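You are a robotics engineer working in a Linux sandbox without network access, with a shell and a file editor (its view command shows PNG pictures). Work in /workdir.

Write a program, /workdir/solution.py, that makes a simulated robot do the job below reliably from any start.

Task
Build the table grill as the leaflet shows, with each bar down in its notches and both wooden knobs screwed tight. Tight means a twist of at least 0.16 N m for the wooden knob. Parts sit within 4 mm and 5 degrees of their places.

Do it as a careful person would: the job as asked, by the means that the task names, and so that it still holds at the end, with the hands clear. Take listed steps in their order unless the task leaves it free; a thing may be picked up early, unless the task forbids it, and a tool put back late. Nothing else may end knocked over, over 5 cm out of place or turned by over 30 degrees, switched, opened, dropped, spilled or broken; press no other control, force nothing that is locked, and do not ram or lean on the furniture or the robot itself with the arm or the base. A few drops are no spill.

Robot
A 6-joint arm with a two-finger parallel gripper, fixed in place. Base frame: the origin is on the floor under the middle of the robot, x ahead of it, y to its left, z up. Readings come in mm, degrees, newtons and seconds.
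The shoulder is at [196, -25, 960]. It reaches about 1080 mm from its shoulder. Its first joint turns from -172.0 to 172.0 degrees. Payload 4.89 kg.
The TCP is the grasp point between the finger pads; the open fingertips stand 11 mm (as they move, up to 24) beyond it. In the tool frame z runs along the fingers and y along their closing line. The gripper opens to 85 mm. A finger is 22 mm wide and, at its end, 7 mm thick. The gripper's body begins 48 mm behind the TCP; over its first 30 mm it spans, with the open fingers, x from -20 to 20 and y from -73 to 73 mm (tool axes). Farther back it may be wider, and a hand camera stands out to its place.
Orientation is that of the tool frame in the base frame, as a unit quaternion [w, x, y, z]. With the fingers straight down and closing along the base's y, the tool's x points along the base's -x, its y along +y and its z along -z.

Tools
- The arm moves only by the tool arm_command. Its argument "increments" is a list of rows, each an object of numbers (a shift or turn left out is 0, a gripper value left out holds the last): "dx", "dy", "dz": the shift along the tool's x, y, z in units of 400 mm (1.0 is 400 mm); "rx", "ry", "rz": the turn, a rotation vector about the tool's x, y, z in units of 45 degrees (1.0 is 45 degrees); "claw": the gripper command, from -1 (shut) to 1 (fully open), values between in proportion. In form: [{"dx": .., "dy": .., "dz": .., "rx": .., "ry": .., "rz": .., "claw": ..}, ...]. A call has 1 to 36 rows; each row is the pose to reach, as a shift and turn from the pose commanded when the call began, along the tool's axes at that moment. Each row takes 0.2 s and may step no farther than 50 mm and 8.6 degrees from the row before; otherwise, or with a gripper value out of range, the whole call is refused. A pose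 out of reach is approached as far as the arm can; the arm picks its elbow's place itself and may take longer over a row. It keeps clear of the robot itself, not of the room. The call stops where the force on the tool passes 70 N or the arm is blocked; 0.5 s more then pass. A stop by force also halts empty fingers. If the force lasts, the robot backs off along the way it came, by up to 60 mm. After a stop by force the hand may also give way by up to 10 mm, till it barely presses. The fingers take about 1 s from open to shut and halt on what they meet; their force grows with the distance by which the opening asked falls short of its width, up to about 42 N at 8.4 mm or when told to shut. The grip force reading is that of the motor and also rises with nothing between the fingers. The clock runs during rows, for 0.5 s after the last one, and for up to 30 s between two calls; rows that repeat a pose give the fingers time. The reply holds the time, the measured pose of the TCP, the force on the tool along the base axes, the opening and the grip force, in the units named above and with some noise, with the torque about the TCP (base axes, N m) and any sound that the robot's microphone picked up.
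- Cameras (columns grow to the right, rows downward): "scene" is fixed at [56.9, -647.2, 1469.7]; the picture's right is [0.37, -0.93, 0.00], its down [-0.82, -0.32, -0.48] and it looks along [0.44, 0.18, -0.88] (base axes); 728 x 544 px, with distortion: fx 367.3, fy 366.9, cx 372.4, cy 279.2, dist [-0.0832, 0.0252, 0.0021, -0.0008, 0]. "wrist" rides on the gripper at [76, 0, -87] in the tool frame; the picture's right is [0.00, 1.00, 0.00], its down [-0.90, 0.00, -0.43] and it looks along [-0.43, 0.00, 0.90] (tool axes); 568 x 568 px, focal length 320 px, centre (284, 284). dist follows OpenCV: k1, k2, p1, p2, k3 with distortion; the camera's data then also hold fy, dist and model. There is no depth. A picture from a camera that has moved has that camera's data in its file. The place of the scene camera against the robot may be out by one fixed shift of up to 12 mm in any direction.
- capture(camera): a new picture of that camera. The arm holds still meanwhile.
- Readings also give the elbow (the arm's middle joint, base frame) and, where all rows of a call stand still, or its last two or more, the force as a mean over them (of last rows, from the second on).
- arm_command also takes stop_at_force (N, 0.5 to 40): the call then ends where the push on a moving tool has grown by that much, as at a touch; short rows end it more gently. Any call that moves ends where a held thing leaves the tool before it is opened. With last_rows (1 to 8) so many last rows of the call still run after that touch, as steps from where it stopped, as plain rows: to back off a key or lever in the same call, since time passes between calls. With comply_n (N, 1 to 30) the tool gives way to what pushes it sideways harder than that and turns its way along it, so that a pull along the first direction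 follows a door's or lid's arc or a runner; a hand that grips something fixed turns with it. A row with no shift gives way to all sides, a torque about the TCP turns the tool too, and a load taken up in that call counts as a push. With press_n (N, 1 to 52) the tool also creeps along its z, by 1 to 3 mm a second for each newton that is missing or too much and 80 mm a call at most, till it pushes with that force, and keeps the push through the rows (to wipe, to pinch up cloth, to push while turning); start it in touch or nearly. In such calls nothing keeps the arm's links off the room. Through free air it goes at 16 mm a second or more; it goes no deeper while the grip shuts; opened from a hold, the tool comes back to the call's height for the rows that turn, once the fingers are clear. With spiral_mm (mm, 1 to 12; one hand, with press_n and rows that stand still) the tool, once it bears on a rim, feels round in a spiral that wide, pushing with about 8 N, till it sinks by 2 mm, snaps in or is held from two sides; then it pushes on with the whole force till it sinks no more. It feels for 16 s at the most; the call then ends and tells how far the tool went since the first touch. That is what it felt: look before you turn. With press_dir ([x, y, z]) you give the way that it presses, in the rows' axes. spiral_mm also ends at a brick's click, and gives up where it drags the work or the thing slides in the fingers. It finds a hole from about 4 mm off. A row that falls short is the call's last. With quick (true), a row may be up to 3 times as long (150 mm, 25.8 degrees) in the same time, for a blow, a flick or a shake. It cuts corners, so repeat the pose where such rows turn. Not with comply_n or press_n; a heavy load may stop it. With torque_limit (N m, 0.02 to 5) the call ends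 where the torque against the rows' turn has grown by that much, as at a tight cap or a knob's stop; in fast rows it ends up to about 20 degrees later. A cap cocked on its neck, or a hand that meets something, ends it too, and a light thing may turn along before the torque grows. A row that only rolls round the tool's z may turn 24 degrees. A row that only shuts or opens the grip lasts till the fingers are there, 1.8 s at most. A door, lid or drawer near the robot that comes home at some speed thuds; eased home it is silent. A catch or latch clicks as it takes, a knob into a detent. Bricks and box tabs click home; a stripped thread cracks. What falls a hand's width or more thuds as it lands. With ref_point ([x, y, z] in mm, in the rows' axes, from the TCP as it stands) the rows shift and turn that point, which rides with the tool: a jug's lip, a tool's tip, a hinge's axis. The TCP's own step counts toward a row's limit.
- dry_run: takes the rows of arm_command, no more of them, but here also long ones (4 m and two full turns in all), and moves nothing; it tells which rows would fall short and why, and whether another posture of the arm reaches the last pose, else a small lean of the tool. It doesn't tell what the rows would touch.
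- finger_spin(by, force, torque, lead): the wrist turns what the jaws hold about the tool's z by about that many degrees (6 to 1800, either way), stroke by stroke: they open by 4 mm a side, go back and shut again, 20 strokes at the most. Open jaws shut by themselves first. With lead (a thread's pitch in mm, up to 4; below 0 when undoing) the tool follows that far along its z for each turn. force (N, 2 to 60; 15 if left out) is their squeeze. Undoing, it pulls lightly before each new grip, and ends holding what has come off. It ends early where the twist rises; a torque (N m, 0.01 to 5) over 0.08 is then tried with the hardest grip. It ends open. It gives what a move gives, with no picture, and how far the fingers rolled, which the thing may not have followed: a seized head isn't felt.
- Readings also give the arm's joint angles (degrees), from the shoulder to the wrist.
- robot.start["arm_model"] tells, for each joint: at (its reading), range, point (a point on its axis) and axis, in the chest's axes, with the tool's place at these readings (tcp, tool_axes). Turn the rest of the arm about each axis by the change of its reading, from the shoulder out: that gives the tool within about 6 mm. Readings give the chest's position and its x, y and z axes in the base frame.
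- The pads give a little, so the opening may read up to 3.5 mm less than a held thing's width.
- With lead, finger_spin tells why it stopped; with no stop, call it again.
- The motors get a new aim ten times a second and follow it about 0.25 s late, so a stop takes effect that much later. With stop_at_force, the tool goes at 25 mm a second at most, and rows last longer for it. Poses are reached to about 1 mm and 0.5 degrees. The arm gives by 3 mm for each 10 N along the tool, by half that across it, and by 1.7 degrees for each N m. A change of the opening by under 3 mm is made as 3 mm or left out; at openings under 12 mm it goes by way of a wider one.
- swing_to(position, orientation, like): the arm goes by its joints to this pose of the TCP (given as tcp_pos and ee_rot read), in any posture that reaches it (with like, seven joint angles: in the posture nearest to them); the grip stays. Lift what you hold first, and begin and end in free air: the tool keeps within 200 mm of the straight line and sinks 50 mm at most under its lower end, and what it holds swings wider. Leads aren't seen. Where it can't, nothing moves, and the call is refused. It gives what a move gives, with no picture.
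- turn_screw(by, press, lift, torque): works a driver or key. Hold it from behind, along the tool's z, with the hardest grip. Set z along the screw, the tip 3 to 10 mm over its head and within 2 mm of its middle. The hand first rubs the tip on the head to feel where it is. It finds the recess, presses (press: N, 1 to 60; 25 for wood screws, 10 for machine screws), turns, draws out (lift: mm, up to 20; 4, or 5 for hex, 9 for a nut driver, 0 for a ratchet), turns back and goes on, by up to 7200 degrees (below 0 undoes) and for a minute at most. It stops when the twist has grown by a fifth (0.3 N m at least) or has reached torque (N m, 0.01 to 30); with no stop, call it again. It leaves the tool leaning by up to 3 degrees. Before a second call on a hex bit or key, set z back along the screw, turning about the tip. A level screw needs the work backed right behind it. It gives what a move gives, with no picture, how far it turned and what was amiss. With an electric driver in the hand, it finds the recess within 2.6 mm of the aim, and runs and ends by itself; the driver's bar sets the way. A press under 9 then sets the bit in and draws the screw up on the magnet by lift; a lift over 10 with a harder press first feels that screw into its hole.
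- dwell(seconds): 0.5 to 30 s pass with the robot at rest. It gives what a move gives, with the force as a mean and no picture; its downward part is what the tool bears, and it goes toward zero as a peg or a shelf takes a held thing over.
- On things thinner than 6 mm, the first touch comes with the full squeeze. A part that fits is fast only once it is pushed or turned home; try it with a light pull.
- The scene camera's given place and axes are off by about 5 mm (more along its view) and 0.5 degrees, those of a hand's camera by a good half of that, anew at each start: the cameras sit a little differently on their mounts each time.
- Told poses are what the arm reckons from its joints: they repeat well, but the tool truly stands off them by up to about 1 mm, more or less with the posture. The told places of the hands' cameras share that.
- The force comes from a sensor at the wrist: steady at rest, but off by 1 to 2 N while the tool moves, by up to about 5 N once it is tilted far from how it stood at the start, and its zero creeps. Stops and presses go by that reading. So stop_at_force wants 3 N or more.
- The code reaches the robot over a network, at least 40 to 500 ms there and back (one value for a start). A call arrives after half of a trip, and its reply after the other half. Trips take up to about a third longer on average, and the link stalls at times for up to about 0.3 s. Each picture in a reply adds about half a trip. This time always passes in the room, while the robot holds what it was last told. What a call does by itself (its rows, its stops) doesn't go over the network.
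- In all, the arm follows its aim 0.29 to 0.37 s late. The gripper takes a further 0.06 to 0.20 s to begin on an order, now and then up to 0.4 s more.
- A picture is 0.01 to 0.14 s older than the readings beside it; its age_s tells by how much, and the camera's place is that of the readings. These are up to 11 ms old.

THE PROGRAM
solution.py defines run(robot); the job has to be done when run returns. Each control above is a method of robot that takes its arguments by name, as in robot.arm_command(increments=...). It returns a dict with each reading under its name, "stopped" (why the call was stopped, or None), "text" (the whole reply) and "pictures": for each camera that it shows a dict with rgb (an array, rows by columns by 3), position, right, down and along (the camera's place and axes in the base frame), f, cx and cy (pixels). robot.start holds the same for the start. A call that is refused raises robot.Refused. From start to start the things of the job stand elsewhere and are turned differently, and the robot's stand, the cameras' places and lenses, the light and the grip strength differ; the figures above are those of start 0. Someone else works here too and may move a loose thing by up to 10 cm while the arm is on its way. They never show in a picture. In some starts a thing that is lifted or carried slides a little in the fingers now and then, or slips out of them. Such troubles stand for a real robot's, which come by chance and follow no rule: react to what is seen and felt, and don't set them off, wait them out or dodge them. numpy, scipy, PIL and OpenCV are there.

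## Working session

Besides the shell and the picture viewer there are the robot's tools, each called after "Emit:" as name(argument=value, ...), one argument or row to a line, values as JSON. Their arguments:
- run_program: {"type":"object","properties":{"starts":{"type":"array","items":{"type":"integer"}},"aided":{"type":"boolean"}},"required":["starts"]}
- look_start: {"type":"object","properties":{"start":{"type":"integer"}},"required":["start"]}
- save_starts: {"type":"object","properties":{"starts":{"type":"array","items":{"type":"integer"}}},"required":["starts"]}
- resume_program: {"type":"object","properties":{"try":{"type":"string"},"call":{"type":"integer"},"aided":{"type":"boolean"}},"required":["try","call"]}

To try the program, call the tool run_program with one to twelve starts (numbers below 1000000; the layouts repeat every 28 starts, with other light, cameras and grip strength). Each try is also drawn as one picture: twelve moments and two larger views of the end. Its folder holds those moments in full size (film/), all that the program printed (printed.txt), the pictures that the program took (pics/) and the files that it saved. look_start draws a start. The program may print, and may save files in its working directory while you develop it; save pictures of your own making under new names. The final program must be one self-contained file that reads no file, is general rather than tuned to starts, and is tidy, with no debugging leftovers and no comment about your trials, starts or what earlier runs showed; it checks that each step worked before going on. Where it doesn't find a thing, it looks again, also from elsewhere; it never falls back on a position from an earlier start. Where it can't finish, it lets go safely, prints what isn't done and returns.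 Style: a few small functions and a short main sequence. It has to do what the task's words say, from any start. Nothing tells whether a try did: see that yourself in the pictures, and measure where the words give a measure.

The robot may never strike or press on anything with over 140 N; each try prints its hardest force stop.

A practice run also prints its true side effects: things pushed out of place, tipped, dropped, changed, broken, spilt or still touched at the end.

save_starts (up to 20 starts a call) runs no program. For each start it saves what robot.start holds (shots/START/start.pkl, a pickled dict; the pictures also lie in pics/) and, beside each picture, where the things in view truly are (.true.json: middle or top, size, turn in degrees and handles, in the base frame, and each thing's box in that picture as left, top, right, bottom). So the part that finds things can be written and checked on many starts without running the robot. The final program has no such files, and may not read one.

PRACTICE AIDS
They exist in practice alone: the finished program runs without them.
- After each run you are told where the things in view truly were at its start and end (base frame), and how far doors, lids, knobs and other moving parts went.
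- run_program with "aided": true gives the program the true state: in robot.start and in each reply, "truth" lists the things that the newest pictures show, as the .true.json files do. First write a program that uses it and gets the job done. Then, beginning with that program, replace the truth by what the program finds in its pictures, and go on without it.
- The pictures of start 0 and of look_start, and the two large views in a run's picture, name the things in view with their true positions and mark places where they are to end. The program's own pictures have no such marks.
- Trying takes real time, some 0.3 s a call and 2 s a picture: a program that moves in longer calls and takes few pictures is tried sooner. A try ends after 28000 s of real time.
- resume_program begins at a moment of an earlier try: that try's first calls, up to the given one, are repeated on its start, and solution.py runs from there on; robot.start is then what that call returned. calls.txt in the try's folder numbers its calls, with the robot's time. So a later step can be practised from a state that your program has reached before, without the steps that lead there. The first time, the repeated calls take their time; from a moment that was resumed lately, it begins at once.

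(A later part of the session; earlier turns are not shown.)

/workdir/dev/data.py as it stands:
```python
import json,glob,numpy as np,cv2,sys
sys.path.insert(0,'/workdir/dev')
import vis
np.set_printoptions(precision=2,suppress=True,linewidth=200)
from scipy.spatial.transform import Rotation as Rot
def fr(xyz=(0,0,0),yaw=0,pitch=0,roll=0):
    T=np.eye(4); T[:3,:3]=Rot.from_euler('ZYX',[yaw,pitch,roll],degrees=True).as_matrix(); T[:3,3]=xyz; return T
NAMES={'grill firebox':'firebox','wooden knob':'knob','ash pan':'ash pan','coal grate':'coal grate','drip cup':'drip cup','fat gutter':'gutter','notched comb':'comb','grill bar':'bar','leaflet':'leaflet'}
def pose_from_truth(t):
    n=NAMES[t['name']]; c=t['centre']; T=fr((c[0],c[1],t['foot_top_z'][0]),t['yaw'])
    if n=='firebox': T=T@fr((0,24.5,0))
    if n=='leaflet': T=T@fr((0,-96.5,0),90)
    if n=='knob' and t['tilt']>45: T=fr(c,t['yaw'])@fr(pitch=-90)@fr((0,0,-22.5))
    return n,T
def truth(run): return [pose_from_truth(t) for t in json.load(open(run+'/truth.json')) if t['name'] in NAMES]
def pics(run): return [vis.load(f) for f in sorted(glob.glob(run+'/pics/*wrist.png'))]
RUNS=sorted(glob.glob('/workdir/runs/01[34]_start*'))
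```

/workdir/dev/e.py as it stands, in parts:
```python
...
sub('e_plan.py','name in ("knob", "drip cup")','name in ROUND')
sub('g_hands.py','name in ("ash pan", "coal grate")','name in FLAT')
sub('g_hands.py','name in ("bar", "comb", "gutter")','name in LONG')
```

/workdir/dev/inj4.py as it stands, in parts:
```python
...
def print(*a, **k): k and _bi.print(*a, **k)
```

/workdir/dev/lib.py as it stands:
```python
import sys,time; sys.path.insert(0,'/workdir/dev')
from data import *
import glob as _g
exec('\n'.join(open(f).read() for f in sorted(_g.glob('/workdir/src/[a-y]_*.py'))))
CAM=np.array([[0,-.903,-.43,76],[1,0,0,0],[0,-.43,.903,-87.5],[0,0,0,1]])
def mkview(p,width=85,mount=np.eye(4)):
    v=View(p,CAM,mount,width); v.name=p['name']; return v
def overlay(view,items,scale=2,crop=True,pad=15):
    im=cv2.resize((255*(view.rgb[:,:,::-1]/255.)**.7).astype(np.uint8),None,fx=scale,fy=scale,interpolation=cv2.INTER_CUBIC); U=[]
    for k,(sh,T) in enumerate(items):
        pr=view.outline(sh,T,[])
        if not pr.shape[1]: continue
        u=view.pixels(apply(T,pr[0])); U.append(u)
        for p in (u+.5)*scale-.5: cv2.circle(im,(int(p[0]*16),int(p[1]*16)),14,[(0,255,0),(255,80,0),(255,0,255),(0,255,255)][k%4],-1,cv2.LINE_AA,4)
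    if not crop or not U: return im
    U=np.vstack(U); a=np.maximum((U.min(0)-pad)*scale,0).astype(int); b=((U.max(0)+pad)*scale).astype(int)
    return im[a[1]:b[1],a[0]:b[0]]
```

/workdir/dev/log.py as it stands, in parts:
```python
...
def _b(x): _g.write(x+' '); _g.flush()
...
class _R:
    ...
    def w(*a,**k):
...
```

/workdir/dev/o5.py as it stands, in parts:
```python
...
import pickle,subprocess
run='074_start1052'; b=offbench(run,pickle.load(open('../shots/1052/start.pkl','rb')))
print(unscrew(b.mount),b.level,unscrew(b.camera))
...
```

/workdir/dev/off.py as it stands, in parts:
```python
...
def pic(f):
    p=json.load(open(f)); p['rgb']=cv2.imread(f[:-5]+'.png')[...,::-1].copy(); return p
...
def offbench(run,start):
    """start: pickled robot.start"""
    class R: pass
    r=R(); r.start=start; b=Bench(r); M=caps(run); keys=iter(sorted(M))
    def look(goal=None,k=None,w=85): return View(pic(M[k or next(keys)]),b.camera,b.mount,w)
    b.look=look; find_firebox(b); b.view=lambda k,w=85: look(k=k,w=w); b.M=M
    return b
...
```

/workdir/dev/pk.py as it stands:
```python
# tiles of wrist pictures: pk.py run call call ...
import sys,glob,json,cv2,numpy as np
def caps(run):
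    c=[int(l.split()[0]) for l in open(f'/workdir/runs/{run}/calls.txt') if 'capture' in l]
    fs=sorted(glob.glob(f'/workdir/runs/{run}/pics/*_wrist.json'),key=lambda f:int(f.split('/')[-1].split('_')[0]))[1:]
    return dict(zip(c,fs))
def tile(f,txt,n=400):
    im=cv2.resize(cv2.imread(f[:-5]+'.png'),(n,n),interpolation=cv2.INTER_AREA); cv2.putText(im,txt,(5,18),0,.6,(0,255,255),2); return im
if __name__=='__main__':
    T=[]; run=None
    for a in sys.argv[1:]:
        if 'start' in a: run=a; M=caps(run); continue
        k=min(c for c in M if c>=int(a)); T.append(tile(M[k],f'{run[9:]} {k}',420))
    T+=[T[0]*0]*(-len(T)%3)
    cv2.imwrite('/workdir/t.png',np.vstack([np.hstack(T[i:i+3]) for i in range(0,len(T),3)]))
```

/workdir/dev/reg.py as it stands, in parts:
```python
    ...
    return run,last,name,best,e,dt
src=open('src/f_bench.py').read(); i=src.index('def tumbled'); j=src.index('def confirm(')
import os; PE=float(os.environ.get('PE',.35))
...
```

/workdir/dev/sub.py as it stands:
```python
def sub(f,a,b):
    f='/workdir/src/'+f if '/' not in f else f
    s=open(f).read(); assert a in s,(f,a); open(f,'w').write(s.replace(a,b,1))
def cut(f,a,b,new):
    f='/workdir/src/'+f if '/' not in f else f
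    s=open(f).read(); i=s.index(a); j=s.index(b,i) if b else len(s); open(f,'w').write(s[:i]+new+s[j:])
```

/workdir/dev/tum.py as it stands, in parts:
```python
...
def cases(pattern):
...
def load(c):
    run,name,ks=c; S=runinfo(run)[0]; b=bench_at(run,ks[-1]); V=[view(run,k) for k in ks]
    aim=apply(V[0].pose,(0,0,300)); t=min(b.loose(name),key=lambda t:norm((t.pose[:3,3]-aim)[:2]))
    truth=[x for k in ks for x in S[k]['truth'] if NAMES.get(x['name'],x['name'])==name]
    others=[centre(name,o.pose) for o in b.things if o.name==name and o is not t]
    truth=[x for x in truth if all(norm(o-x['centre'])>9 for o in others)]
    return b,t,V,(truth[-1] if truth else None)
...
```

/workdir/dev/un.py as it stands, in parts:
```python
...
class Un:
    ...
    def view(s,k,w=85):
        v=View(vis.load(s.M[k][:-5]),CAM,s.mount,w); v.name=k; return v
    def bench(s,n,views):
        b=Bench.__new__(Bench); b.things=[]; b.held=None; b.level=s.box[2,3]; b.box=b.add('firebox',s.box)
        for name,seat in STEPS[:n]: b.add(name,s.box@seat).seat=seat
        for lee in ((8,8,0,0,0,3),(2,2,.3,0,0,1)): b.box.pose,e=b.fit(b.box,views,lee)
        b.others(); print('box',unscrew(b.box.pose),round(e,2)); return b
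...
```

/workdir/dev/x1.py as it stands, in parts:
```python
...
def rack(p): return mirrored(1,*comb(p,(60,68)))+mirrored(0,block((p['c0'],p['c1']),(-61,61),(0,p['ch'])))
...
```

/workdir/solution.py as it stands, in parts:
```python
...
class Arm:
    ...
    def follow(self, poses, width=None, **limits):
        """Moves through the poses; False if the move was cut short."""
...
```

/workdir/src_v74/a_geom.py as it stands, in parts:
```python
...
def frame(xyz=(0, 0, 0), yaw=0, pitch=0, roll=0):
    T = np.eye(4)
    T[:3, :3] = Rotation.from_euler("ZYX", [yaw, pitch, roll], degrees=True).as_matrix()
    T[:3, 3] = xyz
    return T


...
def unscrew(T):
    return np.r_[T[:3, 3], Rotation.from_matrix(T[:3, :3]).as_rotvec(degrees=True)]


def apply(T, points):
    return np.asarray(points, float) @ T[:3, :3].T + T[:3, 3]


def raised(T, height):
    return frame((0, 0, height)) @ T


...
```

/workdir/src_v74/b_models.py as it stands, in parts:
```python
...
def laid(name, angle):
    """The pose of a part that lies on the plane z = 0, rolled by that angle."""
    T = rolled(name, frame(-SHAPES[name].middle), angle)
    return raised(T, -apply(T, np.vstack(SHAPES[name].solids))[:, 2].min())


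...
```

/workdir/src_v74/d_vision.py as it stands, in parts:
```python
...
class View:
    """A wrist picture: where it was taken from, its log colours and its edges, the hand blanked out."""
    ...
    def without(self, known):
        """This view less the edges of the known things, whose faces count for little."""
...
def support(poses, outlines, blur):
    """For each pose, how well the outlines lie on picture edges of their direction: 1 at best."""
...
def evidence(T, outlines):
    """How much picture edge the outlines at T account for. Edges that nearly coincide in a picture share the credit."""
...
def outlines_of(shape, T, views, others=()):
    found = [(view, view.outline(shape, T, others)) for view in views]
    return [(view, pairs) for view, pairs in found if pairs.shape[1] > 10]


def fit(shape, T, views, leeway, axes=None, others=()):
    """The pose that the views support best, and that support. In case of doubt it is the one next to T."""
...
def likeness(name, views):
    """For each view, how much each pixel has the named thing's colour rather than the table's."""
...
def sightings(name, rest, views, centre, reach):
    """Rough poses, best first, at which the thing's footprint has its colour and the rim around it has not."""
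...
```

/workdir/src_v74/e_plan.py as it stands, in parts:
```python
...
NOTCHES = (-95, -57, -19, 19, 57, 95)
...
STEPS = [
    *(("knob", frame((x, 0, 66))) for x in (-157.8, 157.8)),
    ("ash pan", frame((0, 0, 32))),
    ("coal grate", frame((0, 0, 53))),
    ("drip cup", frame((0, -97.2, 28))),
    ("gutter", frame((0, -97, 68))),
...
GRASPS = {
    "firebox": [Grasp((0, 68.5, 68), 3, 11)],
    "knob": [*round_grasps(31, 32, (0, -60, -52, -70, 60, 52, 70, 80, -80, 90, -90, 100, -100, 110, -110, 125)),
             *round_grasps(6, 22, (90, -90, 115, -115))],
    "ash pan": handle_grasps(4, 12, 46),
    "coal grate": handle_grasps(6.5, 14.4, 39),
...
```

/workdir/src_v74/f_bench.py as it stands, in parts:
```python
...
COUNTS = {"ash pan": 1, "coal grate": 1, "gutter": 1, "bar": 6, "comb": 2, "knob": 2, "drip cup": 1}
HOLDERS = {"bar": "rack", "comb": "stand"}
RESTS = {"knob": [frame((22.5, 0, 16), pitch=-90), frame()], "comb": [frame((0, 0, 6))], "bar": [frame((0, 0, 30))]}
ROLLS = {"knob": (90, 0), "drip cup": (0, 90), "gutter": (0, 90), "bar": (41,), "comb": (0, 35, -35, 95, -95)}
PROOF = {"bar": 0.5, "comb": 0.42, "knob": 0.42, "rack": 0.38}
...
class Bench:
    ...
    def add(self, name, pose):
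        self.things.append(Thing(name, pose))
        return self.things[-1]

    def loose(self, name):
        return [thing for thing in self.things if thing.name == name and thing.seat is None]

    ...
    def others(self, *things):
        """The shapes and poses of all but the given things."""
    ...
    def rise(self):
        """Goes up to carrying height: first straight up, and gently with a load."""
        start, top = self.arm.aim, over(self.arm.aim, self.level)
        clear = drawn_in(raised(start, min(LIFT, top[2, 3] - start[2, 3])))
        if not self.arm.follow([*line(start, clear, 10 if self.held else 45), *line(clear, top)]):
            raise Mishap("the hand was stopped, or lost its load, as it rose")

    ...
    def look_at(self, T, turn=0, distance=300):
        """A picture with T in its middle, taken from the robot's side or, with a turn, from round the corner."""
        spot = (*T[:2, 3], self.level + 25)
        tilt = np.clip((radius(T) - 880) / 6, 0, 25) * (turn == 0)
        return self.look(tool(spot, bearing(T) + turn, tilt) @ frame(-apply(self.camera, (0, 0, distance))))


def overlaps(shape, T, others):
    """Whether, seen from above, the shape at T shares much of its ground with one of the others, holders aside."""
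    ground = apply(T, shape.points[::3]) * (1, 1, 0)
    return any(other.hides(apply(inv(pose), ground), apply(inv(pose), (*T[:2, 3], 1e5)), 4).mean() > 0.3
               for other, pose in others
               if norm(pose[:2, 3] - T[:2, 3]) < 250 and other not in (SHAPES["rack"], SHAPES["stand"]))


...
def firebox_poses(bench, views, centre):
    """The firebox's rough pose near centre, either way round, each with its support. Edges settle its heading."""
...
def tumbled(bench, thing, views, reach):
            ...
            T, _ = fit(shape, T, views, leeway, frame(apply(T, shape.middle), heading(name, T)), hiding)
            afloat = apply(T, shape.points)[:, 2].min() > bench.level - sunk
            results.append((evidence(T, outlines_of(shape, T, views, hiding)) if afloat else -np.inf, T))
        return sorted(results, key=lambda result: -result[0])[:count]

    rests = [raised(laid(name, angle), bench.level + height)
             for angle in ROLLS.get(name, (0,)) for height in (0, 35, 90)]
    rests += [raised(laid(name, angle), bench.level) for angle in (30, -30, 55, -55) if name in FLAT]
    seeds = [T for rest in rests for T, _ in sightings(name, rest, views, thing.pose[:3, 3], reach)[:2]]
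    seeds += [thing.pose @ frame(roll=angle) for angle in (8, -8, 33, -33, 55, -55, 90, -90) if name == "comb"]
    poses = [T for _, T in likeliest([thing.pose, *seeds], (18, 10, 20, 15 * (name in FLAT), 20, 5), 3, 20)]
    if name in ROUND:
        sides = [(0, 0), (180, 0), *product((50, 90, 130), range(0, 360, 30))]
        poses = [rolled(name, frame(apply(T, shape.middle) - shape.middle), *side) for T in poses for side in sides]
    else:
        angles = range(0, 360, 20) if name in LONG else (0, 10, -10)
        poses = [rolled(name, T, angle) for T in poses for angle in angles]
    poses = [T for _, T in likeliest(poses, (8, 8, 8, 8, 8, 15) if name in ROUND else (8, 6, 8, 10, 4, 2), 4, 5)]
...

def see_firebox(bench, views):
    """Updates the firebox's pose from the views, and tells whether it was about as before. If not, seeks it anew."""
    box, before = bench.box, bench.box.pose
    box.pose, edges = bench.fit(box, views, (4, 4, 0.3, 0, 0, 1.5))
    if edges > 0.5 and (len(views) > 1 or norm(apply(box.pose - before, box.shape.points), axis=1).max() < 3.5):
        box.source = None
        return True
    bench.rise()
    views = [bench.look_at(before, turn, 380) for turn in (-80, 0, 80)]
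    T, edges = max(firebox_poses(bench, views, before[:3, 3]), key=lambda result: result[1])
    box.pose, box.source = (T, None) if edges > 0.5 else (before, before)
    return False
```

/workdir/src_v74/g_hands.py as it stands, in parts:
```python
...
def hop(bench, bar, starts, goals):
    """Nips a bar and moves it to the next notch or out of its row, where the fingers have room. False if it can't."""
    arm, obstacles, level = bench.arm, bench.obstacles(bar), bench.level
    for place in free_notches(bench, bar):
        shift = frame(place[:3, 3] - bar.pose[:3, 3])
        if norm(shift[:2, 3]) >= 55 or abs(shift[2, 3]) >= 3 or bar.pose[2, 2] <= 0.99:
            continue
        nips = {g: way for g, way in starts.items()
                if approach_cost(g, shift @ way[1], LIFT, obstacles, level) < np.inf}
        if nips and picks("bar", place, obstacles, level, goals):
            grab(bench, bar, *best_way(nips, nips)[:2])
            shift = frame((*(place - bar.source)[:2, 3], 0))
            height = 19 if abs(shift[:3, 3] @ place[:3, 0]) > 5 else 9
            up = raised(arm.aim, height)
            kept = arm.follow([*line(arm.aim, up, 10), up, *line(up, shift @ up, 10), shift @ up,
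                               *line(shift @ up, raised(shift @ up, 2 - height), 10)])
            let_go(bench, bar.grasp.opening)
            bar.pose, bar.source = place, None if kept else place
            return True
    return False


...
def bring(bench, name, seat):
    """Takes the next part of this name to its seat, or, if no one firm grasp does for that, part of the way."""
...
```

```bash
cd /workdir && cat runs/079_start1052/brief.txt; sed -n 1,45p runs/079_start1052/log.txt | cut -c1-190; cd dev; python pk.py 074_start1052 421 438 455 472 489 507
```

```text
0 bar: TUM[0.,-0.9,-1.8],tilt0/1 SLID78/84(0,0,-1,0,-1,0) z102.1 
25 bar: z102.1 
END 45 t1389 cpu19
   0    0 build_in bar 
  1 1294     arm_co [ 905.3 -195.3  825.1] F [-0.6 -0.4  0.9] Mz 0.02 w 31.3 
  9 1310   fit bar 3 12 0.74 [ 0.7  1.   0.  -0.   0.   0.3] hand true[ 0.6 -1.1 -1.5] tilt0
  9 1310   fit rack 3 12 0.47 [-0.7  0.1  0.   0.  -0.   0.4] hand 
  9 1310 tumbled true[0.,-0.9,-1.8],tilt0/1 cpu11
  9 1310 sight bar True true[ 0.  -0.9 -1.8] tilt0 cpu11
  9 1310   grasp 0 w24.4 lean 0 slant -0 q6 -20
  9 1310 take bar  
 12 1327   fit bar 1 4 0.77 [ 0.2 -0.2 -0.1  0.   0.  -0.1]  true[-0.2 -0.7 -1.6] tilt0
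 12 1327   fit bar 4 4 0.76 [ 0.1 -0.  -0.   0.   0.  -0. ]  true[-0.1 -0.9 -1.7] tilt0
 13 1331     arm_co stop_a=5 [ 905.5 -194.7  813.3] F [-0.7 -0.1  0.9] Mz 0.02 w 32.6 
 14 1333     arm_co [ 905.5 -194.8  813.5] F [-0.3 -0.7  0.7] Mz 0.03 w 24.1 
 15 1335 put 
 18 1339   in hand true [ 0.9 -1.1  1.8] 0
 18 1339   fit bar 1 0.5 0.78 [ 0.   0.2  0.3  0.   0.2 -0. ] hand true[-0.2 -1.4 -1.4] tilt3
 18 1339   fit bar 1 0.44857890416765694 0.84 [ 0.4  0.1 -1.  -0.  -0.7 -0.2] hand true[ 0.1 -1.2  0.4] tilt3
 18 1339   fit firebox 1 4 0.66 [-0.  -0.4  0.  -0.  -0.  -0. ]  true[-0.2 -1.1 -1. ] tilt0
 19 1343     arm_co stop_a=4 [920.1 106.4 887.3] F [-0.6 -0.1 -0.2] Mz 0.01 w 24.1 
 19 1343   let go at z 102.1
 20 1344     arm_co [920.1 106.4 887.4] F [-0.4  0.   0.9] Mz 0.02 w 32.6 
 22 1346 inspect bar
 25 1350   fit firebox 2 4 0.64 [-0.   0.1  0.   0.   0.  -0. ]  true[-0.2 -1.2 -1. ] tilt0
 25 1350   fit bar 2 0.7 0.75 [-0.4  0.4 -0.4  0.   0.1  0. ]  true[-0.3 -1.6 -1.1] tilt3
 25 1350   fit bar 2 5 0.76 [-0.5  0.9 -1.   0.3  0.1  0.1]  true[-0.2 -2.1 -0.4] tilt3
 25 1350   fit bar 2 0.7 0.80 [ 0.1  0.8 -0.5  0.2  0.2  0.2]  true[ 0.7 -1.1 -0.9] tilt3
 25 1350   fit bar 2 5 0.80 [ 0.2  1.  -0.7  0.6  0.5  0.2]  true[ 0.6 -1.4 -0.7] tilt3
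 25 1350   fit bar 2 0.7 0.79 [-0.2  0.6 -0.5  0.1  0.1  0.2]  true[ 0.7 -1.1 -0.9] tilt3
 25 1350   fit bar 2 5 0.79 [-0.3  0.7 -0.8  0.5  0.3  0.2]  true[ 0.7 -1.3 -0.7] tilt3
 25 1350   fit bar 2 0.7 0.74 [-0.4  0.5 -0.6 -0.3  0.1  0.2]  true[ 0.4 -1.2 -0.9] tilt3
 25 1350   fit bar 2 5 0.73 [-0.4  0.4 -0.8 -1.3 -0.   0.1]  true[ 0.4 -1.  -0.7] tilt3
 25 1350   fit bar 2 0.7 0.80 [-0.1  0.7 -0.5 -0.2  0.3  0.1]  true[-0.3 -1.5 -1. ] tilt3
 25 1350   fit bar 2 5 0.79 [-0.1  0.6 -0.6 -0.3  0.4  0.1]  true[-0.3 -1.5 -0.8] tilt3
 25 1350 build_in bar 
 28 1356   fit bar 1 10 0.72 [ 0.   0.4 -0.  -0.   0.  -0.1] hand true[ 0.5 -1.4 -1.5] tilt0
 28 1356   fit rack 1 12 0.63 [-0.8 -0.   0.   0.   0.  -0.1] hand 
 28 1356 sight bar True true[ 0.5 -1.4 -1.5] tilt0 cpu0
 28 1356   grasp 0 w24.4 lean 0 slant -0 q6 -25
 28 1356 take bar  
 31 1362   fit bar 1 4 0.75 [-0.1 -0.3 -0.1 -0.   0.  -0. ]  true[ 0.7 -1.2 -1.4] tilt0
 31 1362   fit bar 2 4 0.73 [-0.1 -0.2 -0.2 -0.   0.  -0. ]  true[ 0.6 -1.2 -1.3] tilt0
 32 1366     arm_co stop_a=5 [ 902.8 -270.6  812.5] F [-0.7 -0.5  0.8] Mz 0.01 w 32.0 
 33 1368     arm_co [ 902.8 -270.6  812.6] F [-1.1 -0.8  0.9] Mz -0.02 w 24.1 
 34 1370 put 
 37 1375   in hand true [ 0.1 -1.6  1. ] 0
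 37 1375   fit bar 1 0.5 0.85 [ 0.1  0.1  0.6  0.4 -0.1  0.1] hand true[ 0.8 -1.5 -0.6] tilt3
```

View /workdir/t.png

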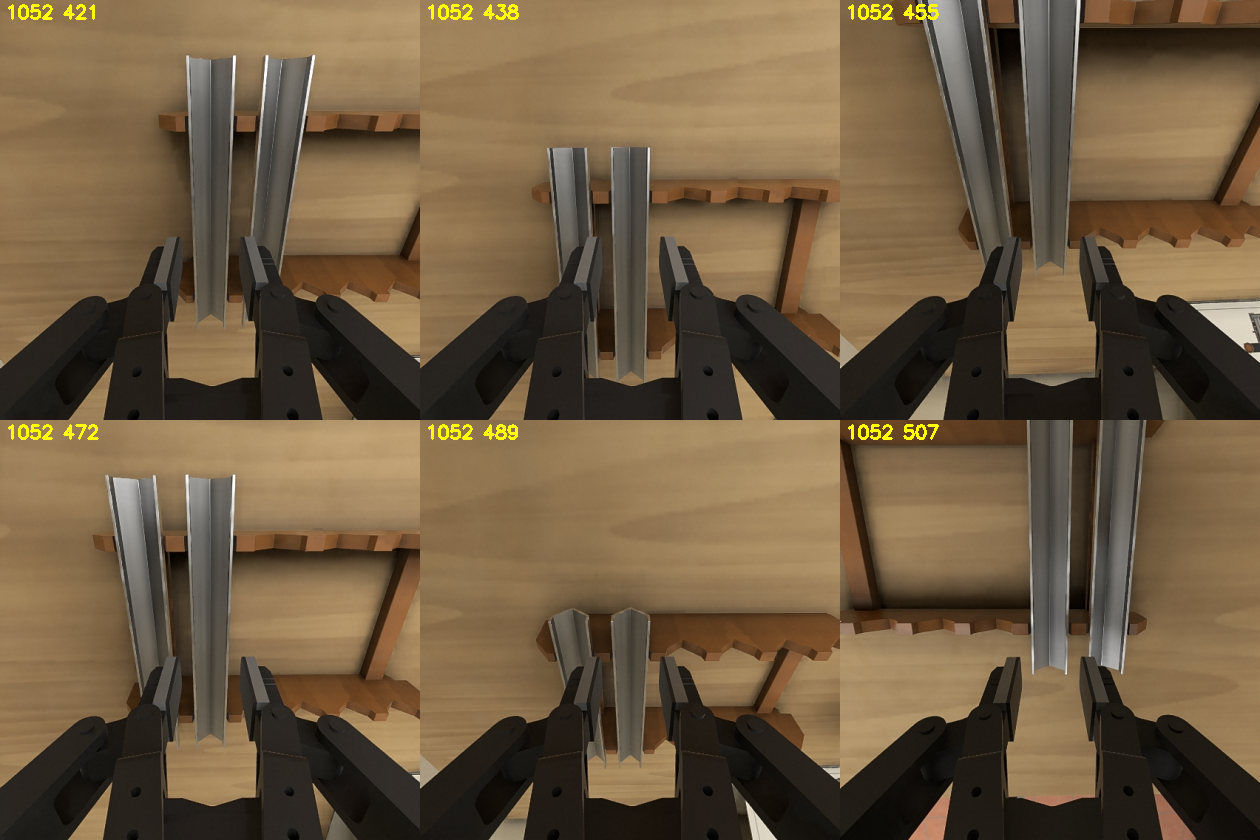

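```bash
cd /workdir/dev && export OMP_NUM_THREADS=1 OPENBLAS_NUM_THREADS=1 && cat > o6.py <<'EOF'
import off
from off import *
import pickle
run='074_start1052'; b=offbench(run,pickle.load(open('../shots/1052/start.pkl','rb')))
for n,s in STEPS[:12]: b.add(n,b.box.pose@s).seat=s
b.box.pose=frame((907,162,b.level),-76); b.box.pose,e2=b.fit(b.box,[b.view(398)],(8,8,.3,0,0,3))
R=frame((905,-176,b.level),-92); rack=b.add('rack',R); A,B=[b.add('bar',R@frame((x,0,30))) for x in (57,95)]
b.ground=np.array([(650,-450),(1050,550)])
keys=iter([k for k in sorted(b.M) if k>=401]); 
def look(goal=None):
    k=next(keys); print('look',k,end=' '); return b.view(k)
b.look=look
def show(tag): print(tag,'A',unscrew(inv(R)@A.pose),'B',unscrew(inv(R)@B.pose),'rack',unscrew(inv(R)@rack.pose)[[0,1,5]])
print(sight(b,A)); show('s'); look()
A.pose=A.source=rack.pose@frame((19,0,30))
class Stop(Exception): pass
def grab(bench,thing,g,T):
    print('grab','A' if thing is A else 'B',GRASPS['bar'].index(g),g.cost); v=look(); thing.source,thing.missed=thing.pose,[*thing.missed,g.spot]
    print(unscrew(inv(T)@View(pic(b.M[max(k for k in b.M if k<=KK[0])]),b.camera,b.mount,30).tcp) if 0 else ''); raise Stop
off.grab=grab
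_s=off.sight
def sight(bench,t):
    r=_s(bench,t); show(('A' if t is A else 'B')+str(r)); return r
off.sight=sight
for i in range(3):
    try: bring(b,'bar',STEPS[12][1])
    except Stop: pass
EOF
python o6.py
```

```text
look 401 True
s A [56.4  0.5 30.  -0.  -0.   0.3] B [94.3  0.7 30.  -0.  -0.   0.3] rack [-0.7  0.1  0.3]
look 404 look 412 look 414 look 416 AFalse A [18.3  0.2 30.   0.   0.   0.3] B [103.9   0.7  30.    0.    0.    0.3] rack [8.8 0.3 0.3]
look 418 BTrue A [18.3  0.2 30.   0.   0.   0.3] B [104.1   0.6  30.    0.    0.    0.3] rack [8.9 0.1 0.3]
grab B 0 0.0
look 421 
look 425 look 427 look 429 AFalse A [18.3  0.2 30.   0.   0.   0.3] B [104.    0.7  30.    0.    0.    0.3] rack [9.  0.2 0.3]
look 431 look 433 look 435 BTrue A [18.3  0.2 30.   0.   0.   0.3] B [  65.8    0.1   30.4   -0.6    0.  -179.6] rack [9.  0.  0.4]
grab B 14 20.0
look 438 
look 442 look 444 look 446 AFalse A [18.3  0.2 30.   0.   0.   0.3] B [  65.8    0.1   30.4   -0.6    0.  -179.7] rack [8.9 0.2 0.3]
look 448 look 450 look 452 BTrue A [18.3  0.2 30.   0.   0.   0.3] B [  66.3    0.3   29.8    0.9    0.1 -179.7] rack [9.2 0.2 0.3]
grab B 7 20.0
look 455 
```

```bash
cd /workdir/dev && export OMP_NUM_THREADS=1 OPENBLAS_NUM_THREADS=1 && cat > o7.py <<'EOF'
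import off
from off import *
import pickle
run='074_start1052'; b=offbench(run,pickle.load(open('../shots/1052/start.pkl','rb')))
for n,s in STEPS[:12]: b.add(n,b.box.pose@s).seat=s
b.box.pose=frame((907,162,b.level),-76); b.box.pose,e2=b.fit(b.box,[b.view(398)],(8,8,.3,0,0,3))
R=frame((905,-185,b.level),-91.7); rack=b.add('rack',R); A,B=[b.add('bar',R@frame((x,0,30))) for x in (10,95)]
V=[b.view(k) for k in (412,414,416)]
known=[(o,T) for o,T in b.others(A) if norm((T-A.pose)[:2,3])<450]; W=[v.without(known) for v in V]
for h in (0,35,90):
    print(h,[(unscrew(inv(R)@T)[[0,1,2,5]],round(float(c),2)) for T,c in sightings('bar',raised(laid('bar',41),b.level+h),W,A.pose[:3,3],330)[:3]])
T=R@frame((57,0,30)); hid=[(o,P) for o,P in known if norm((P-T)[:2,3])<200]
T,e=fit(A.shape,T,W,(3,3,3,5,2,1),None,hid); print(e,evidence(T,outlines_of(A.shape,T,W,hid)))
L=likeness('bar',W); cv2.imwrite('../t.png',np.hstack([cv2.resize((l*w.unknown*255).astype(np.uint8),(400,400)) for l,w in zip(L,W)]))
EOF
python o7.py
```

```text
0 [(array([-206. ,  199.8,   -4.5,   87.4]), 0.57), (array([-188.6,  255.2,   -4.5, -106.8]), 0.42), (array([-232.5,  272.4,   -4.5,  -99.3]), 0.34)]
35 [(array([315.5, -51.3,  30.5, 168.3]), 0.79), (array([315.7,  44.7,  30.5, 168.3]), 0.69), (array([316.7,   8.8,  30.5, 168.3]), 0.67)]
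90 [(array([220.5,  14.9,  85.5, 168.3]), 0.55), (array([221.5, -18.1,  85.5, 168.3]), 0.49), (array([-172.2,   98.5,   85.5,  128.6]), 0.22)]
0.6261756129846203 219.72663895030766
```

View /workdir/t.png

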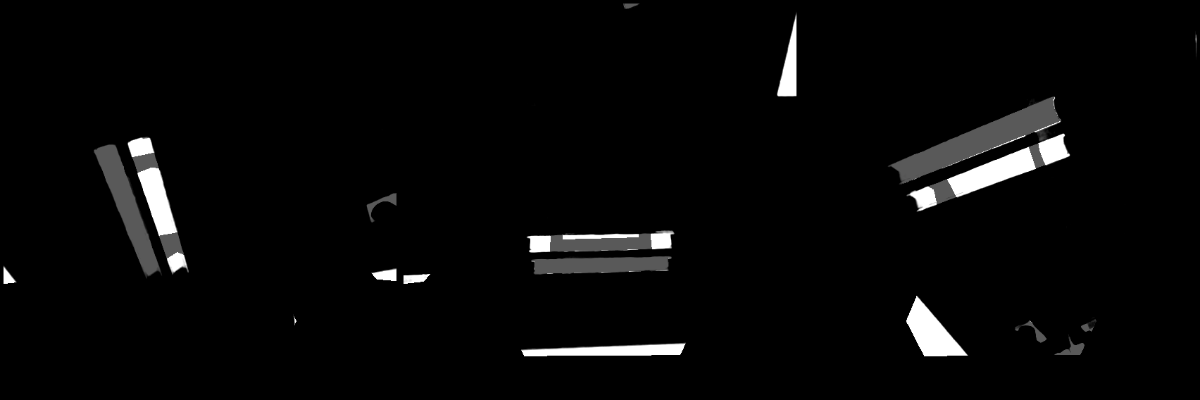

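```bash
cd /workdir && for r in 039_start11 039_start13 039_start3 039_start8 043_start54 045_start56 046_start64 047_start1009; do echo $r; grep -A1 -B1 "firebox has moved" runs/$r/brief.txt 2>/dev/null | cut -c1-150; done; cat runs/047_start1009/printed.txt; cat dev/sub.py; cat dev/ds.py | head -40
```

```text
039_start11
46 knob: SURVEY {'knob': 1} SURVEY {'knob': 1} DETOUR SETDOWN z16.1 
97 knob: SURVEY {'knob': 1} SURVEY {'knob': 1} TUM[-1.,0.7,-0.4],tilt90/90 SP[-3.3,-5.7,-1.5] z71.4 !!166 the firebox has moved 
166 knob: Mz-0.3 
039_start13
62 knob: DETOUR SETDOWN z15.8 
76 knob: TUM[-1.5,-0.6,-0.3],tilt90/90 SP[-0.3,-4.1,-1.2] z72.4 !!108 the firebox has moved 
108 knob: Mz-0.27 
039_start3
28 knob: DETOUR DROP80 !!40 on purpose 
40 knob: TUM[0.,-0.4,-1.],tilt78/78 SP[1.8,3.8,-0.7] z72.4 !!72 the firebox has moved 
72 knob: Mz-0.29 
039_start8
28 knob: DRAG [50 heard: thud] DROP116 !!51 on purpose 
51 knob: DRAG TUM unseen SEEK TUM TUM SP[-4.3,2.3,-2.9] z70.8 !!132 the firebox has moved 
132 knob: Mz-0.23 
043_start54
53 knob: TUM[0.2,0.5,0.9],tilt90/92 SLID74/81(1,0,0,0,6,0) SP[0.2,3.3,-8.6] z71.7 Mz-0.31 
92 knob: SP[-6.2,-0.3,-0.5] z74.4 !!121 the firebox has moved 
121 knob: Mz-0.3 
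045_start56
28 knob: DETOUR SETDOWN z15.9 
42 knob: TUM[-0.9,0.2,-0.9],tilt90/90 H84/89(-1,0,-4,0,-4,0) SP[-3.8,-1.0,-0.3] z73.8 !!75 the firebox has moved 
75 knob: Mz-0.31 
046_start64
SURVEY 
28 knob: DRAG H81/85(1,0,-3,0,-3,0) [52 out of reach, approached as far as the arm can: row 3 (row 3] SP[-7.5,-3.7,-0.1] [54 out of reach, approached 
68 knob: Mz-0.28 
047_start1009
Setback: the firebox has moved
Setback: the comb isn't in its seat
Setback: no comb could be found and grasped
Setback: no comb could be found and grasped
Setback: no comb could be found and grasped
Setback: no comb could be found and grasped
Setback: no comb could be found and grasped
Setback: no comb could be found and grasped
Not built in: comb, bar, bar, bar, bar, bar, bar
def sub(f,a,b):
    f='/workdir/src/'+f if '/' not in f else f
    s=open(f).read(); assert a in s,(f,a); open(f,'w').write(s.replace(a,b,1))
def cut(f,a,b,new):
    f='/workdir/src/'+f if '/' not in f else f
    s=open(f).read(); i=s.index(a); j=s.index(b,i) if b else len(s); open(f,'w').write(s[:i]+new+s[j:])
from lib import *
import pickle,re,functools
np.set_printoptions(precision=1,suppress=True,linewidth=200)
NAMES={'grill firebox':'firebox','wooden knob':'knob','fat gutter':'gutter','notched comb':'comb','grill bar':'bar'}
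@functools.lru_cache(None)
def runinfo(run):
    S=pickle.load(open(f'runs/{run}/states.pkl','rb'))
    fs=sorted(glob.glob(f'runs/{run}/pics/*wrist.json'),key=lambda f:int(f.split('/')[-1].split('_')[0]))
    P=[np.array(json.load(open(f))['position']) for f in fs]; out={}; i=0
    for k in S:
        j=next((j for j in range(i,len(fs)) if norm(P[j]-S[k]['at'])<1e-3),None)
        if j is not None: out[k]=fs[j]; i=j+1
    return S,out,[l.split() for l in open(f'runs/{run}/log.txt')]
def view(run,k):
    S,F,_=runinfo(run); s=S[k]; v=View(vis.load(F[k][:-5]),s['camera'],s['mount'],s['width']); v.name=F[k]; return v
def bench_at(run,k):
    s=runinfo(run)[0][k]; b=Bench.__new__(Bench); b.things=[]; b.held=None; b.level=s['level']; b.camera=s['camera']; b.mount=s['mount']; b.ground=np.zeros((0,2))
    for n,T,seat,grip in s['things']:
        t=b.add(n,T); t.seat=seat
    b.box=b.things[0]
    S=runinfo(run)[0]; s0=next(S[j] for j in S if len(S[j]['things'])>8)
    b.ground=np.vstack([apply(T,SHAPES[n].points)[:,:2] for n,T,_,_ in s0['things'] if n not in('firebox','leaflet','rack','stand')])
    return b
def centre(name,T): return apply(T,(0,0,11.5) if name=='bar' else SHAPES[name].middle)
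def true_of(s,name,T):
    c=centre(name,T); L=[t for t in s['truth'] if NAMES.get(t['name'],t['name'])==name]
    return min(L,key=lambda t:norm(c-t['centre'])) if L else None
def err(s,name,T):
    t=true_of(s,name,T); return np.array(t['centre'])-centre(name,T) if t else np.full(3,np.nan)
RUNS=[f'024_start{s}' for s in (0,1,5,6,7,12,16,22)]+['020_start10','020_start18']
```

```bash
cd /workdir/dev && export OMP_NUM_THREADS=1 OPENBLAS_NUM_THREADS=1 && cat > ed1.py <<'EOF'
from sub import *
cut('f_bench.py','def see_firebox(bench, views):',None,'''def firebox_near(bench, T, views):
    """The firebox's pose near T, allowing for the parts that it holds, and its support."""
    for leeway in ((25, 25, 0, 0, 0, 12), (4, 4, 0, 0, 0, 1.5)):
        bench.box.pose = T
        T, edges = bench.fit(bench.box, views, leeway)
    return T, edges


def see_firebox(bench, views):
    """Updates the firebox's pose from the views, and tells whether it was about as before.
    If not, seeks it anew: by its colour and, since parts may hide that, all round where it was."""
    box, before = bench.box, bench.box.pose
    box.pose, edges = bench.fit(box, views, (4, 4, 0.3, 0, 0, 1.5))
    if edges > 0.5 and (len(views) > 1 or norm(apply(box.pose - before, box.shape.points), axis=1).max() < 3.5):
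        box.source = None
        return True
    bench.rise()
    views = [bench.look_at(before, turn, 380) for turn in (-80, 0, 80)]
    guesses = [T for T, _ in firebox_poses(bench, views, before[:3, 3])]
    guesses += [before @ frame((x, y, 0)) for x, y in product(range(-80, 81, 40), repeat=2)]
    T, edges = max((firebox_near(bench, T, views) for T in guesses), key=lambda result: result[1])
    box.pose, box.source = (T, None) if edges > 0.5 else (before, before)
    return False

''')
EOF
python ed1.py; cat > o8.py <<'EOF'
from off import *
import pickle,time
for run,st,n,kss,box in (('074_start1056',1056,6,[(226,228,230),(255,257,259)],None),):
    b=offbench(run,pickle.load(open(f'../shots/{st}/start.pkl','rb')))
    for nm,s in STEPS[:n]: b.add(nm,b.box.pose@s).seat=s
    B=pickle.load(open('o1.pkl','rb'))[0]@frame((0,3,0),-1.1); b.rise=lambda:0
    for ks in kss:
        for d,yaw in (((0,-4,0),1),((30,20,0),-8),((-70,60,0),15),((95,-20,0),-20)):
            V=iter([b.view(k,3 if k<240 else 85) for k in ks]); b.look_at=lambda *a:next(V); b.box.pose=B@frame(d,yaw); t=time.process_time()
            r=see_firebox(b,[b.view(223,3)]); print(ks,d,r,b.box.source is None,unscrew(inv(B)@b.box.pose),round(time.process_time()-t))
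EOF
python o8.py
```

```text
(226, 228, 230) (0, -4, 0) False True [ 0.1 -0.2  0.  -0.   0.   0. ] 24
(226, 228, 230) (30, 20, 0) False True [ 0.1 -0.2 -0.   0.  -0.   0. ] 23
(226, 228, 230) (-70, 60, 0) False True [ 0.1 -0.2 -0.  -0.   0.   0. ] 23
(226, 228, 230) (95, -20, 0) False True [ 0.1 -0.2  0.1  0.   0.   0. ] 24
(255, 257, 259) (0, -4, 0) False True [ 0.1 -0.1 -0.  -0.   0.  -0.1] 27
(255, 257, 259) (30, 20, 0) False True [ 0.1 -0.1 -0.   0.  -0.  -0.1] 26
(255, 257, 259) (-70, 60, 0) False True [ 0.1 -0.1  0.  -0.   0.  -0.1] 26
(255, 257, 259) (95, -20, 0) False False [ 95. -20.   0.   0.  -0. -20.] 25
```

```bash
cd /workdir && export OMP_NUM_THREADS=1 OPENBLAS_NUM_THREADS=1 && head -12 dev/lib.py; python - <<'EOF'
import sys; sys.path.insert(0,'dev')
import tum,collections
C=tum.cases('0[4-7]*')
print(len(C),collections.Counter((c[1],len(c[2])) for c in C)); print(collections.Counter(c[0][:3] for c in C))
EOF
```

```text
import sys,time; sys.path.insert(0,'/workdir/dev')
from data import *
import glob as _g
exec('\n'.join(open(f).read() for f in sorted(_g.glob('/workdir/src/[a-y]_*.py'))))
CAM=np.array([[0,-.903,-.43,76],[1,0,0,0],[0,-.43,.903,-87.5],[0,0,0,1]])
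def mkview(p,width=85,mount=np.eye(4)):
    v=View(p,CAM,mount,width); v.name=p['name']; return v
def overlay(view,items,scale=2,crop=True,pad=15):
    im=cv2.resize((255*(view.rgb[:,:,::-1]/255.)**.7).astype(np.uint8),None,fx=scale,fy=scale,interpolation=cv2.INTER_CUBIC); U=[]
    for k,(sh,T) in enumerate(items):
        pr=view.outline(sh,T,[])
        if not pr.shape[1]: continue
730 Counter({('comb', 3): 235, ('coal grate', 3): 110, ('knob', 3): 101, ('drip cup', 3): 82, ('comb', 9): 52, ('ash pan', 3): 47, ('gutter', 3): 28, ('bar', 3): 21, ('ash pan', 9): 18, ('drip cup', 9): 16, ('knob', 9): 14, ('coal grate', 9): 6})
Counter({'059': 122, '068': 79, '065': 65, '044': 55, '070': 52, '069': 43, '071': 42, '066': 40, '067': 38, '064': 35, '054': 24, '063': 19, '073': 16, '062': 15, '043': 13, '056': 12, '041': 11, '072': 11, '046': 8, '042': 6, '045': 6, '050': 5, '057': 5, '075': 5, '049': 1, '061': 1, '079': 1})
```

```bash
cd /workdir && export OMP_NUM_THREADS=1 OPENBLAS_NUM_THREADS=1 && cat > dev/tum2.py <<'EOF'
from tum import *
from multiprocessing import Pool; import collections
C=[c for c in cases('0[4-7]*')]
C=[c for i,c in enumerate(C) if c[1] in('bar',) or i%9==0]
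R=Pool(2).map(job,C,1); pickle.dump(R,open(sys.argv[1],'wb'))
print(collections.Counter(r[0] for r in R),'cpu mean %.0f max %.0f'%(np.mean([r[2] for r in R]),max(r[2] for r in R)))
EOF
timeout 575 python dev/tum2.py /tmp/tumA.pkl
```

```text
(no output)
```

```bash
cd /workdir && export OMP_NUM_THREADS=1 OPENBLAS_NUM_THREADS=1 && pkill -f tum2.py; (python dev/tum2.py /tmp/tumA.pkl > /tmp/tumA.txt 2>&1 &) ; sleep 25; cd dev && cat > ed2.py <<'EOF'
from sub import *
sub('f_bench.py','''HOLDERS = {"bar": "rack", "comb": "stand"}
''','''HOLDERS = {"bar": "rack", "comb": "stand"}
BERTHS = {"bar": [frame((x, 0, 30)) for x in NOTCHES], "comb": [frame((0, y, 6)) for y in (-19, 19)]}
''')
sub('f_bench.py','''    seeds = [T for rest in rests for T, _ in sightings(name, rest, views, thing.pose[:3, 3], reach)[:2]]
''','''    seeds = [holder.pose @ berth for holder in bench.loose(HOLDERS.get(name)) for berth in BERTHS[name]
             if not overlaps(shape, holder.pose @ berth, known)]
    for rest in rests:
        seen = [T for T, _ in sightings(name, rest, views, thing.pose[:3, 3], reach)]
        seeds += [*seen[:2], *[T for T in seen[2:] if norm((T - thing.pose)[:2, 3]) < 120][:2]]
''')
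EOF
python ed2.py; cat inj4.py; cat mk4.sh
```

```text
# ---- dev: let go on the way up.  _inject({name: which picks}, steps)
def _inject(WHICH, steps=None):
    global take
    old = take; count = {}; state = SimpleNamespace(on=False)
    if steps: STEPS[:] = [STEPS[i] for i in steps]
    rise = Bench.rise
    def take(b, t, g, T):
        if not hasattr(t, 'no'): t.no = count[t.name] = count.get(t.name, -1) + 1; t.drops = WHICH.get(t.name, ()).count(t.no)
        state.on = t.drops > 0 and t.pose[2, 2] > -2
        try: old(b, t, g, T)
        finally: state.on = False
    def cut(b):
        if not state.on or not b.held: return rise(b)
        arm, t = b.arm, b.held; t.drops -= 1; rng = np.random.default_rng(int(abs(t.pose[0, 3]) * 1000))
        start, top = arm.aim, over(arm.aim, b.level); clear = drawn_in(raised(start, min(LIFT, top[2, 3] - start[2, 3])))
        poses = [*line(start, clear, 10), *line(clear, top), top]; k = int(rng.integers(4, len(poses)))
        rows = [dict(zip(("dx", "dy", "dz", "rx", "ry", "rz"), (unscrew(inv(arm.aim) @ T) / np.repeat([400, 45], 3)).tolist()), claw=-1 if i < k else (t.grasp.width + 8) / 42.5 - 1) for i, T in enumerate(poses + [top])]
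        arm.note(b.robot.arm_command(increments=rows), 1); arm.follow([arm.aim] * 2, min(t.grasp.width + 25, 85)); arm.grip(0); _b(f'DROP{_S.n}h{poses[k][2,3]-start[2,3]:.0f}')
        raise Mishap('.')
    Bench.rise = cut
_S.patience=1
def run(robot):
    try:
        b = Bench(_R(robot)); get_bearings(b)
        for name, seat in STEPS:
            try:
                for k in range(12):
                    attempt(build_in, b, name, seat)
                    if b.seated(seat) and b.seated(seat).checked: break
                else: _b('GAVEUP'); raise SystemExit
            except SystemExit:
                _S.lost = 0
                if name in ('comb', 'bar'): break
    finally: _b(f'\nEND {_S.n} t{_S.t:.0f} cpu{_time.process_time():.0f}\n')
import builtins as _bi
def print(*a, **k): k and _bi.print(*a, **k)
cd /workdir; cat src/*.py dev/log.py dev/inj4.py > solution.py; echo "_inject($1)" >> solution.py; cd /tmp && python3 -c "import sys; sys.path.insert(0,'/workdir'); import solution"
```

```bash
cd /workdir/dev && export OMP_NUM_THREADS=1 OPENBLAS_NUM_THREADS=1 && cat > ed3.py <<'EOF'
from sub import *
sub('g_hands.py','''            bar.pose, bar.source = place, None if kept else place
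''','''            if kept:
                bar.pose, bar.source = place, None
''')
EOF
python ed3.py; sleep 560; cat /tmp/tumA.txt
```

```text
(no output)
```

```bash
cd /workdir; export OMP_NUM_THREADS=1 OPENBLAS_NUM_THREADS=1; for i in $(seq 50); do [ -s /tmp/tumA.txt ] && break; sleep 10; done; cat /tmp/tumA.txt; (python dev/tum2.py /tmp/tumB.pkl > /tmp/tumB.txt 2>&1 &)
```

```text
Counter({'ok': 82, 'MISS': 11, 'near': 3, 'WRONG': 2, 'FALSE': 1}) cpu mean 18 max 32
```

```bash
cd /workdir; cat > dev/inj6.py <<'EOF'

# ---- dev: parts hang lower in the jaws than believed; bars drop during hops.  _inject({name: mm}, hops, steps)
def _inject(SLIDE, HOPS=(), steps=None):
    global seize, hop
    if steps: STEPS[:] = [STEPS[i] for i in steps]
    old_seize, old_hop, old_grab = seize, hop, grab; st = SimpleNamespace(n=-1, on=False, off=0)
    def seize(b, t, g, T):
        st.off = 0
        if t.name in SLIDE and g.cost < 40 and not hasattr(t, 'slid') and t.seat is None:
            t.slid = True; st.off = SLIDE[t.name]; _b(f'INJ{st.off}')
        old_seize(b, t, g, raised(T, st.off))
    def grab_(b, t, g, T):
        old_grab(b, t, g, T)
        if st.off: t.grip = inv(g.pose)
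        if st.on:
            st.n += 1
            if st.n in HOPS:
                arm = b.arm; follow = arm.follow; rng = np.random.default_rng(int(abs(t.pose[0, 3]) * 1000))
                def cut(poses, width=None, **k):
                    del arm.follow; j = int(rng.integers(2, len(poses) - 2)); follow(poses[:j]); follow([arm.aim] * 2, 31); _b(f'HOPDROP{j}/{len(poses)}'); return False
                arm.follow = cut
    globals()['grab'] = grab_
    def hop(*a):
        st.on = True
        try: return old_hop(*a)
        finally: st.on = False
import builtins as _bi
def print(*a, **k): k and _bi.print(*a, **k)
EOF
cat > dev/mk6.sh <<'EOF'
cd /workdir; cat src/*.py dev/log.py dev/inj6.py > solution.py; echo "_inject($1)" >> solution.py; cd /tmp && python3 -c "import sys; sys.path.insert(0,'/workdir'); import solution"
EOF
sleep 570; cat /tmp/tumB.txt
```

```text
(no output)
```

```bash
cd /workdir; for i in $(seq 56); do [ -s /tmp/tumB.txt ] && break; sleep 10; done; cat /tmp/tumB.txt; python - <<'EOF'
import pickle
A,B=[pickle.load(open(f'/tmp/tum{x}.pkl','rb')) for x in 'AB']
for a,b in zip(A,B):
    if a[0]!=b[0] or a[0] not in('ok','none'): print(a[0],a[1],'->',b[0],b[1].split()[-2:])
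EOF
```

```text
Counter({'ok': 83, 'MISS': 11, 'WRONG': 2, 'near': 2, 'FALSE': 1}) cpu mean 21 max 37
MISS start65 comb 103 n3 tilt90 off314  -> MISS ['tilt90', 'off314']
MISS start68 comb 86 n3 tilt90 off315  -> MISS ['tilt90', 'off315']
WRONG start69 comb 118 n9 tilt90 off359 e1404 a43 -> WRONG ['e1406', 'a43']
near start10 pan 176 n3 tilt12 off80 e13 a2 -> MISS ['tilt12', 'off80']
WRONG start18 knob 70 n3 tilt90 off101 e105 a1 -> WRONG ['e105', 'a1']
MISS start11 comb 384 n9 tilt90 off17  -> MISS ['tilt90', 'off17']
MISS start5 knob 130 n9 tilt78 off564  -> MISS ['tilt78', 'off564']
MISS start13 cup 214 n9 tilt90 off129  -> ok ['e1', 'a2']
MISS start19 cup 379 n9 tilt180 off441  -> MISS ['tilt180', 'off441']
MISS start6 cup 267 n9 tilt90 off473  -> MISS ['tilt90', 'off473']
MISS start17 comb 347 n3 tilt54 off303  -> MISS ['tilt54', 'off303']
near start17 comb 456 n3 tilt54 off20 e20 a45 -> near ['e20', 'a45']
MISS start20 knob 122 n3 tilt78 off884  -> MISS ['tilt78', 'off884']
near start11 comb 110 n3 tilt55 off20 e22 a47 -> near ['e22', 'a47']
MISS start12 comb 82 n3 tilt90 off147  -> MISS ['tilt90', 'off147']
MISS start15 comb 160 n9 tilt90 off412  -> MISS ['tilt90', 'off412']
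FALSE start3 cup 46 n3  -> FALSE ['46', 'n3']
```

```bash
cd /workdir; sh dev/mk6.sh '{"comb":6.5,"coal grate":5,"gutter":5,"drip cup":6},(0,2,3,6),[3,4,5,6,7,8,9,10,11,12,13]'; echo ok
```

```text
ok
```

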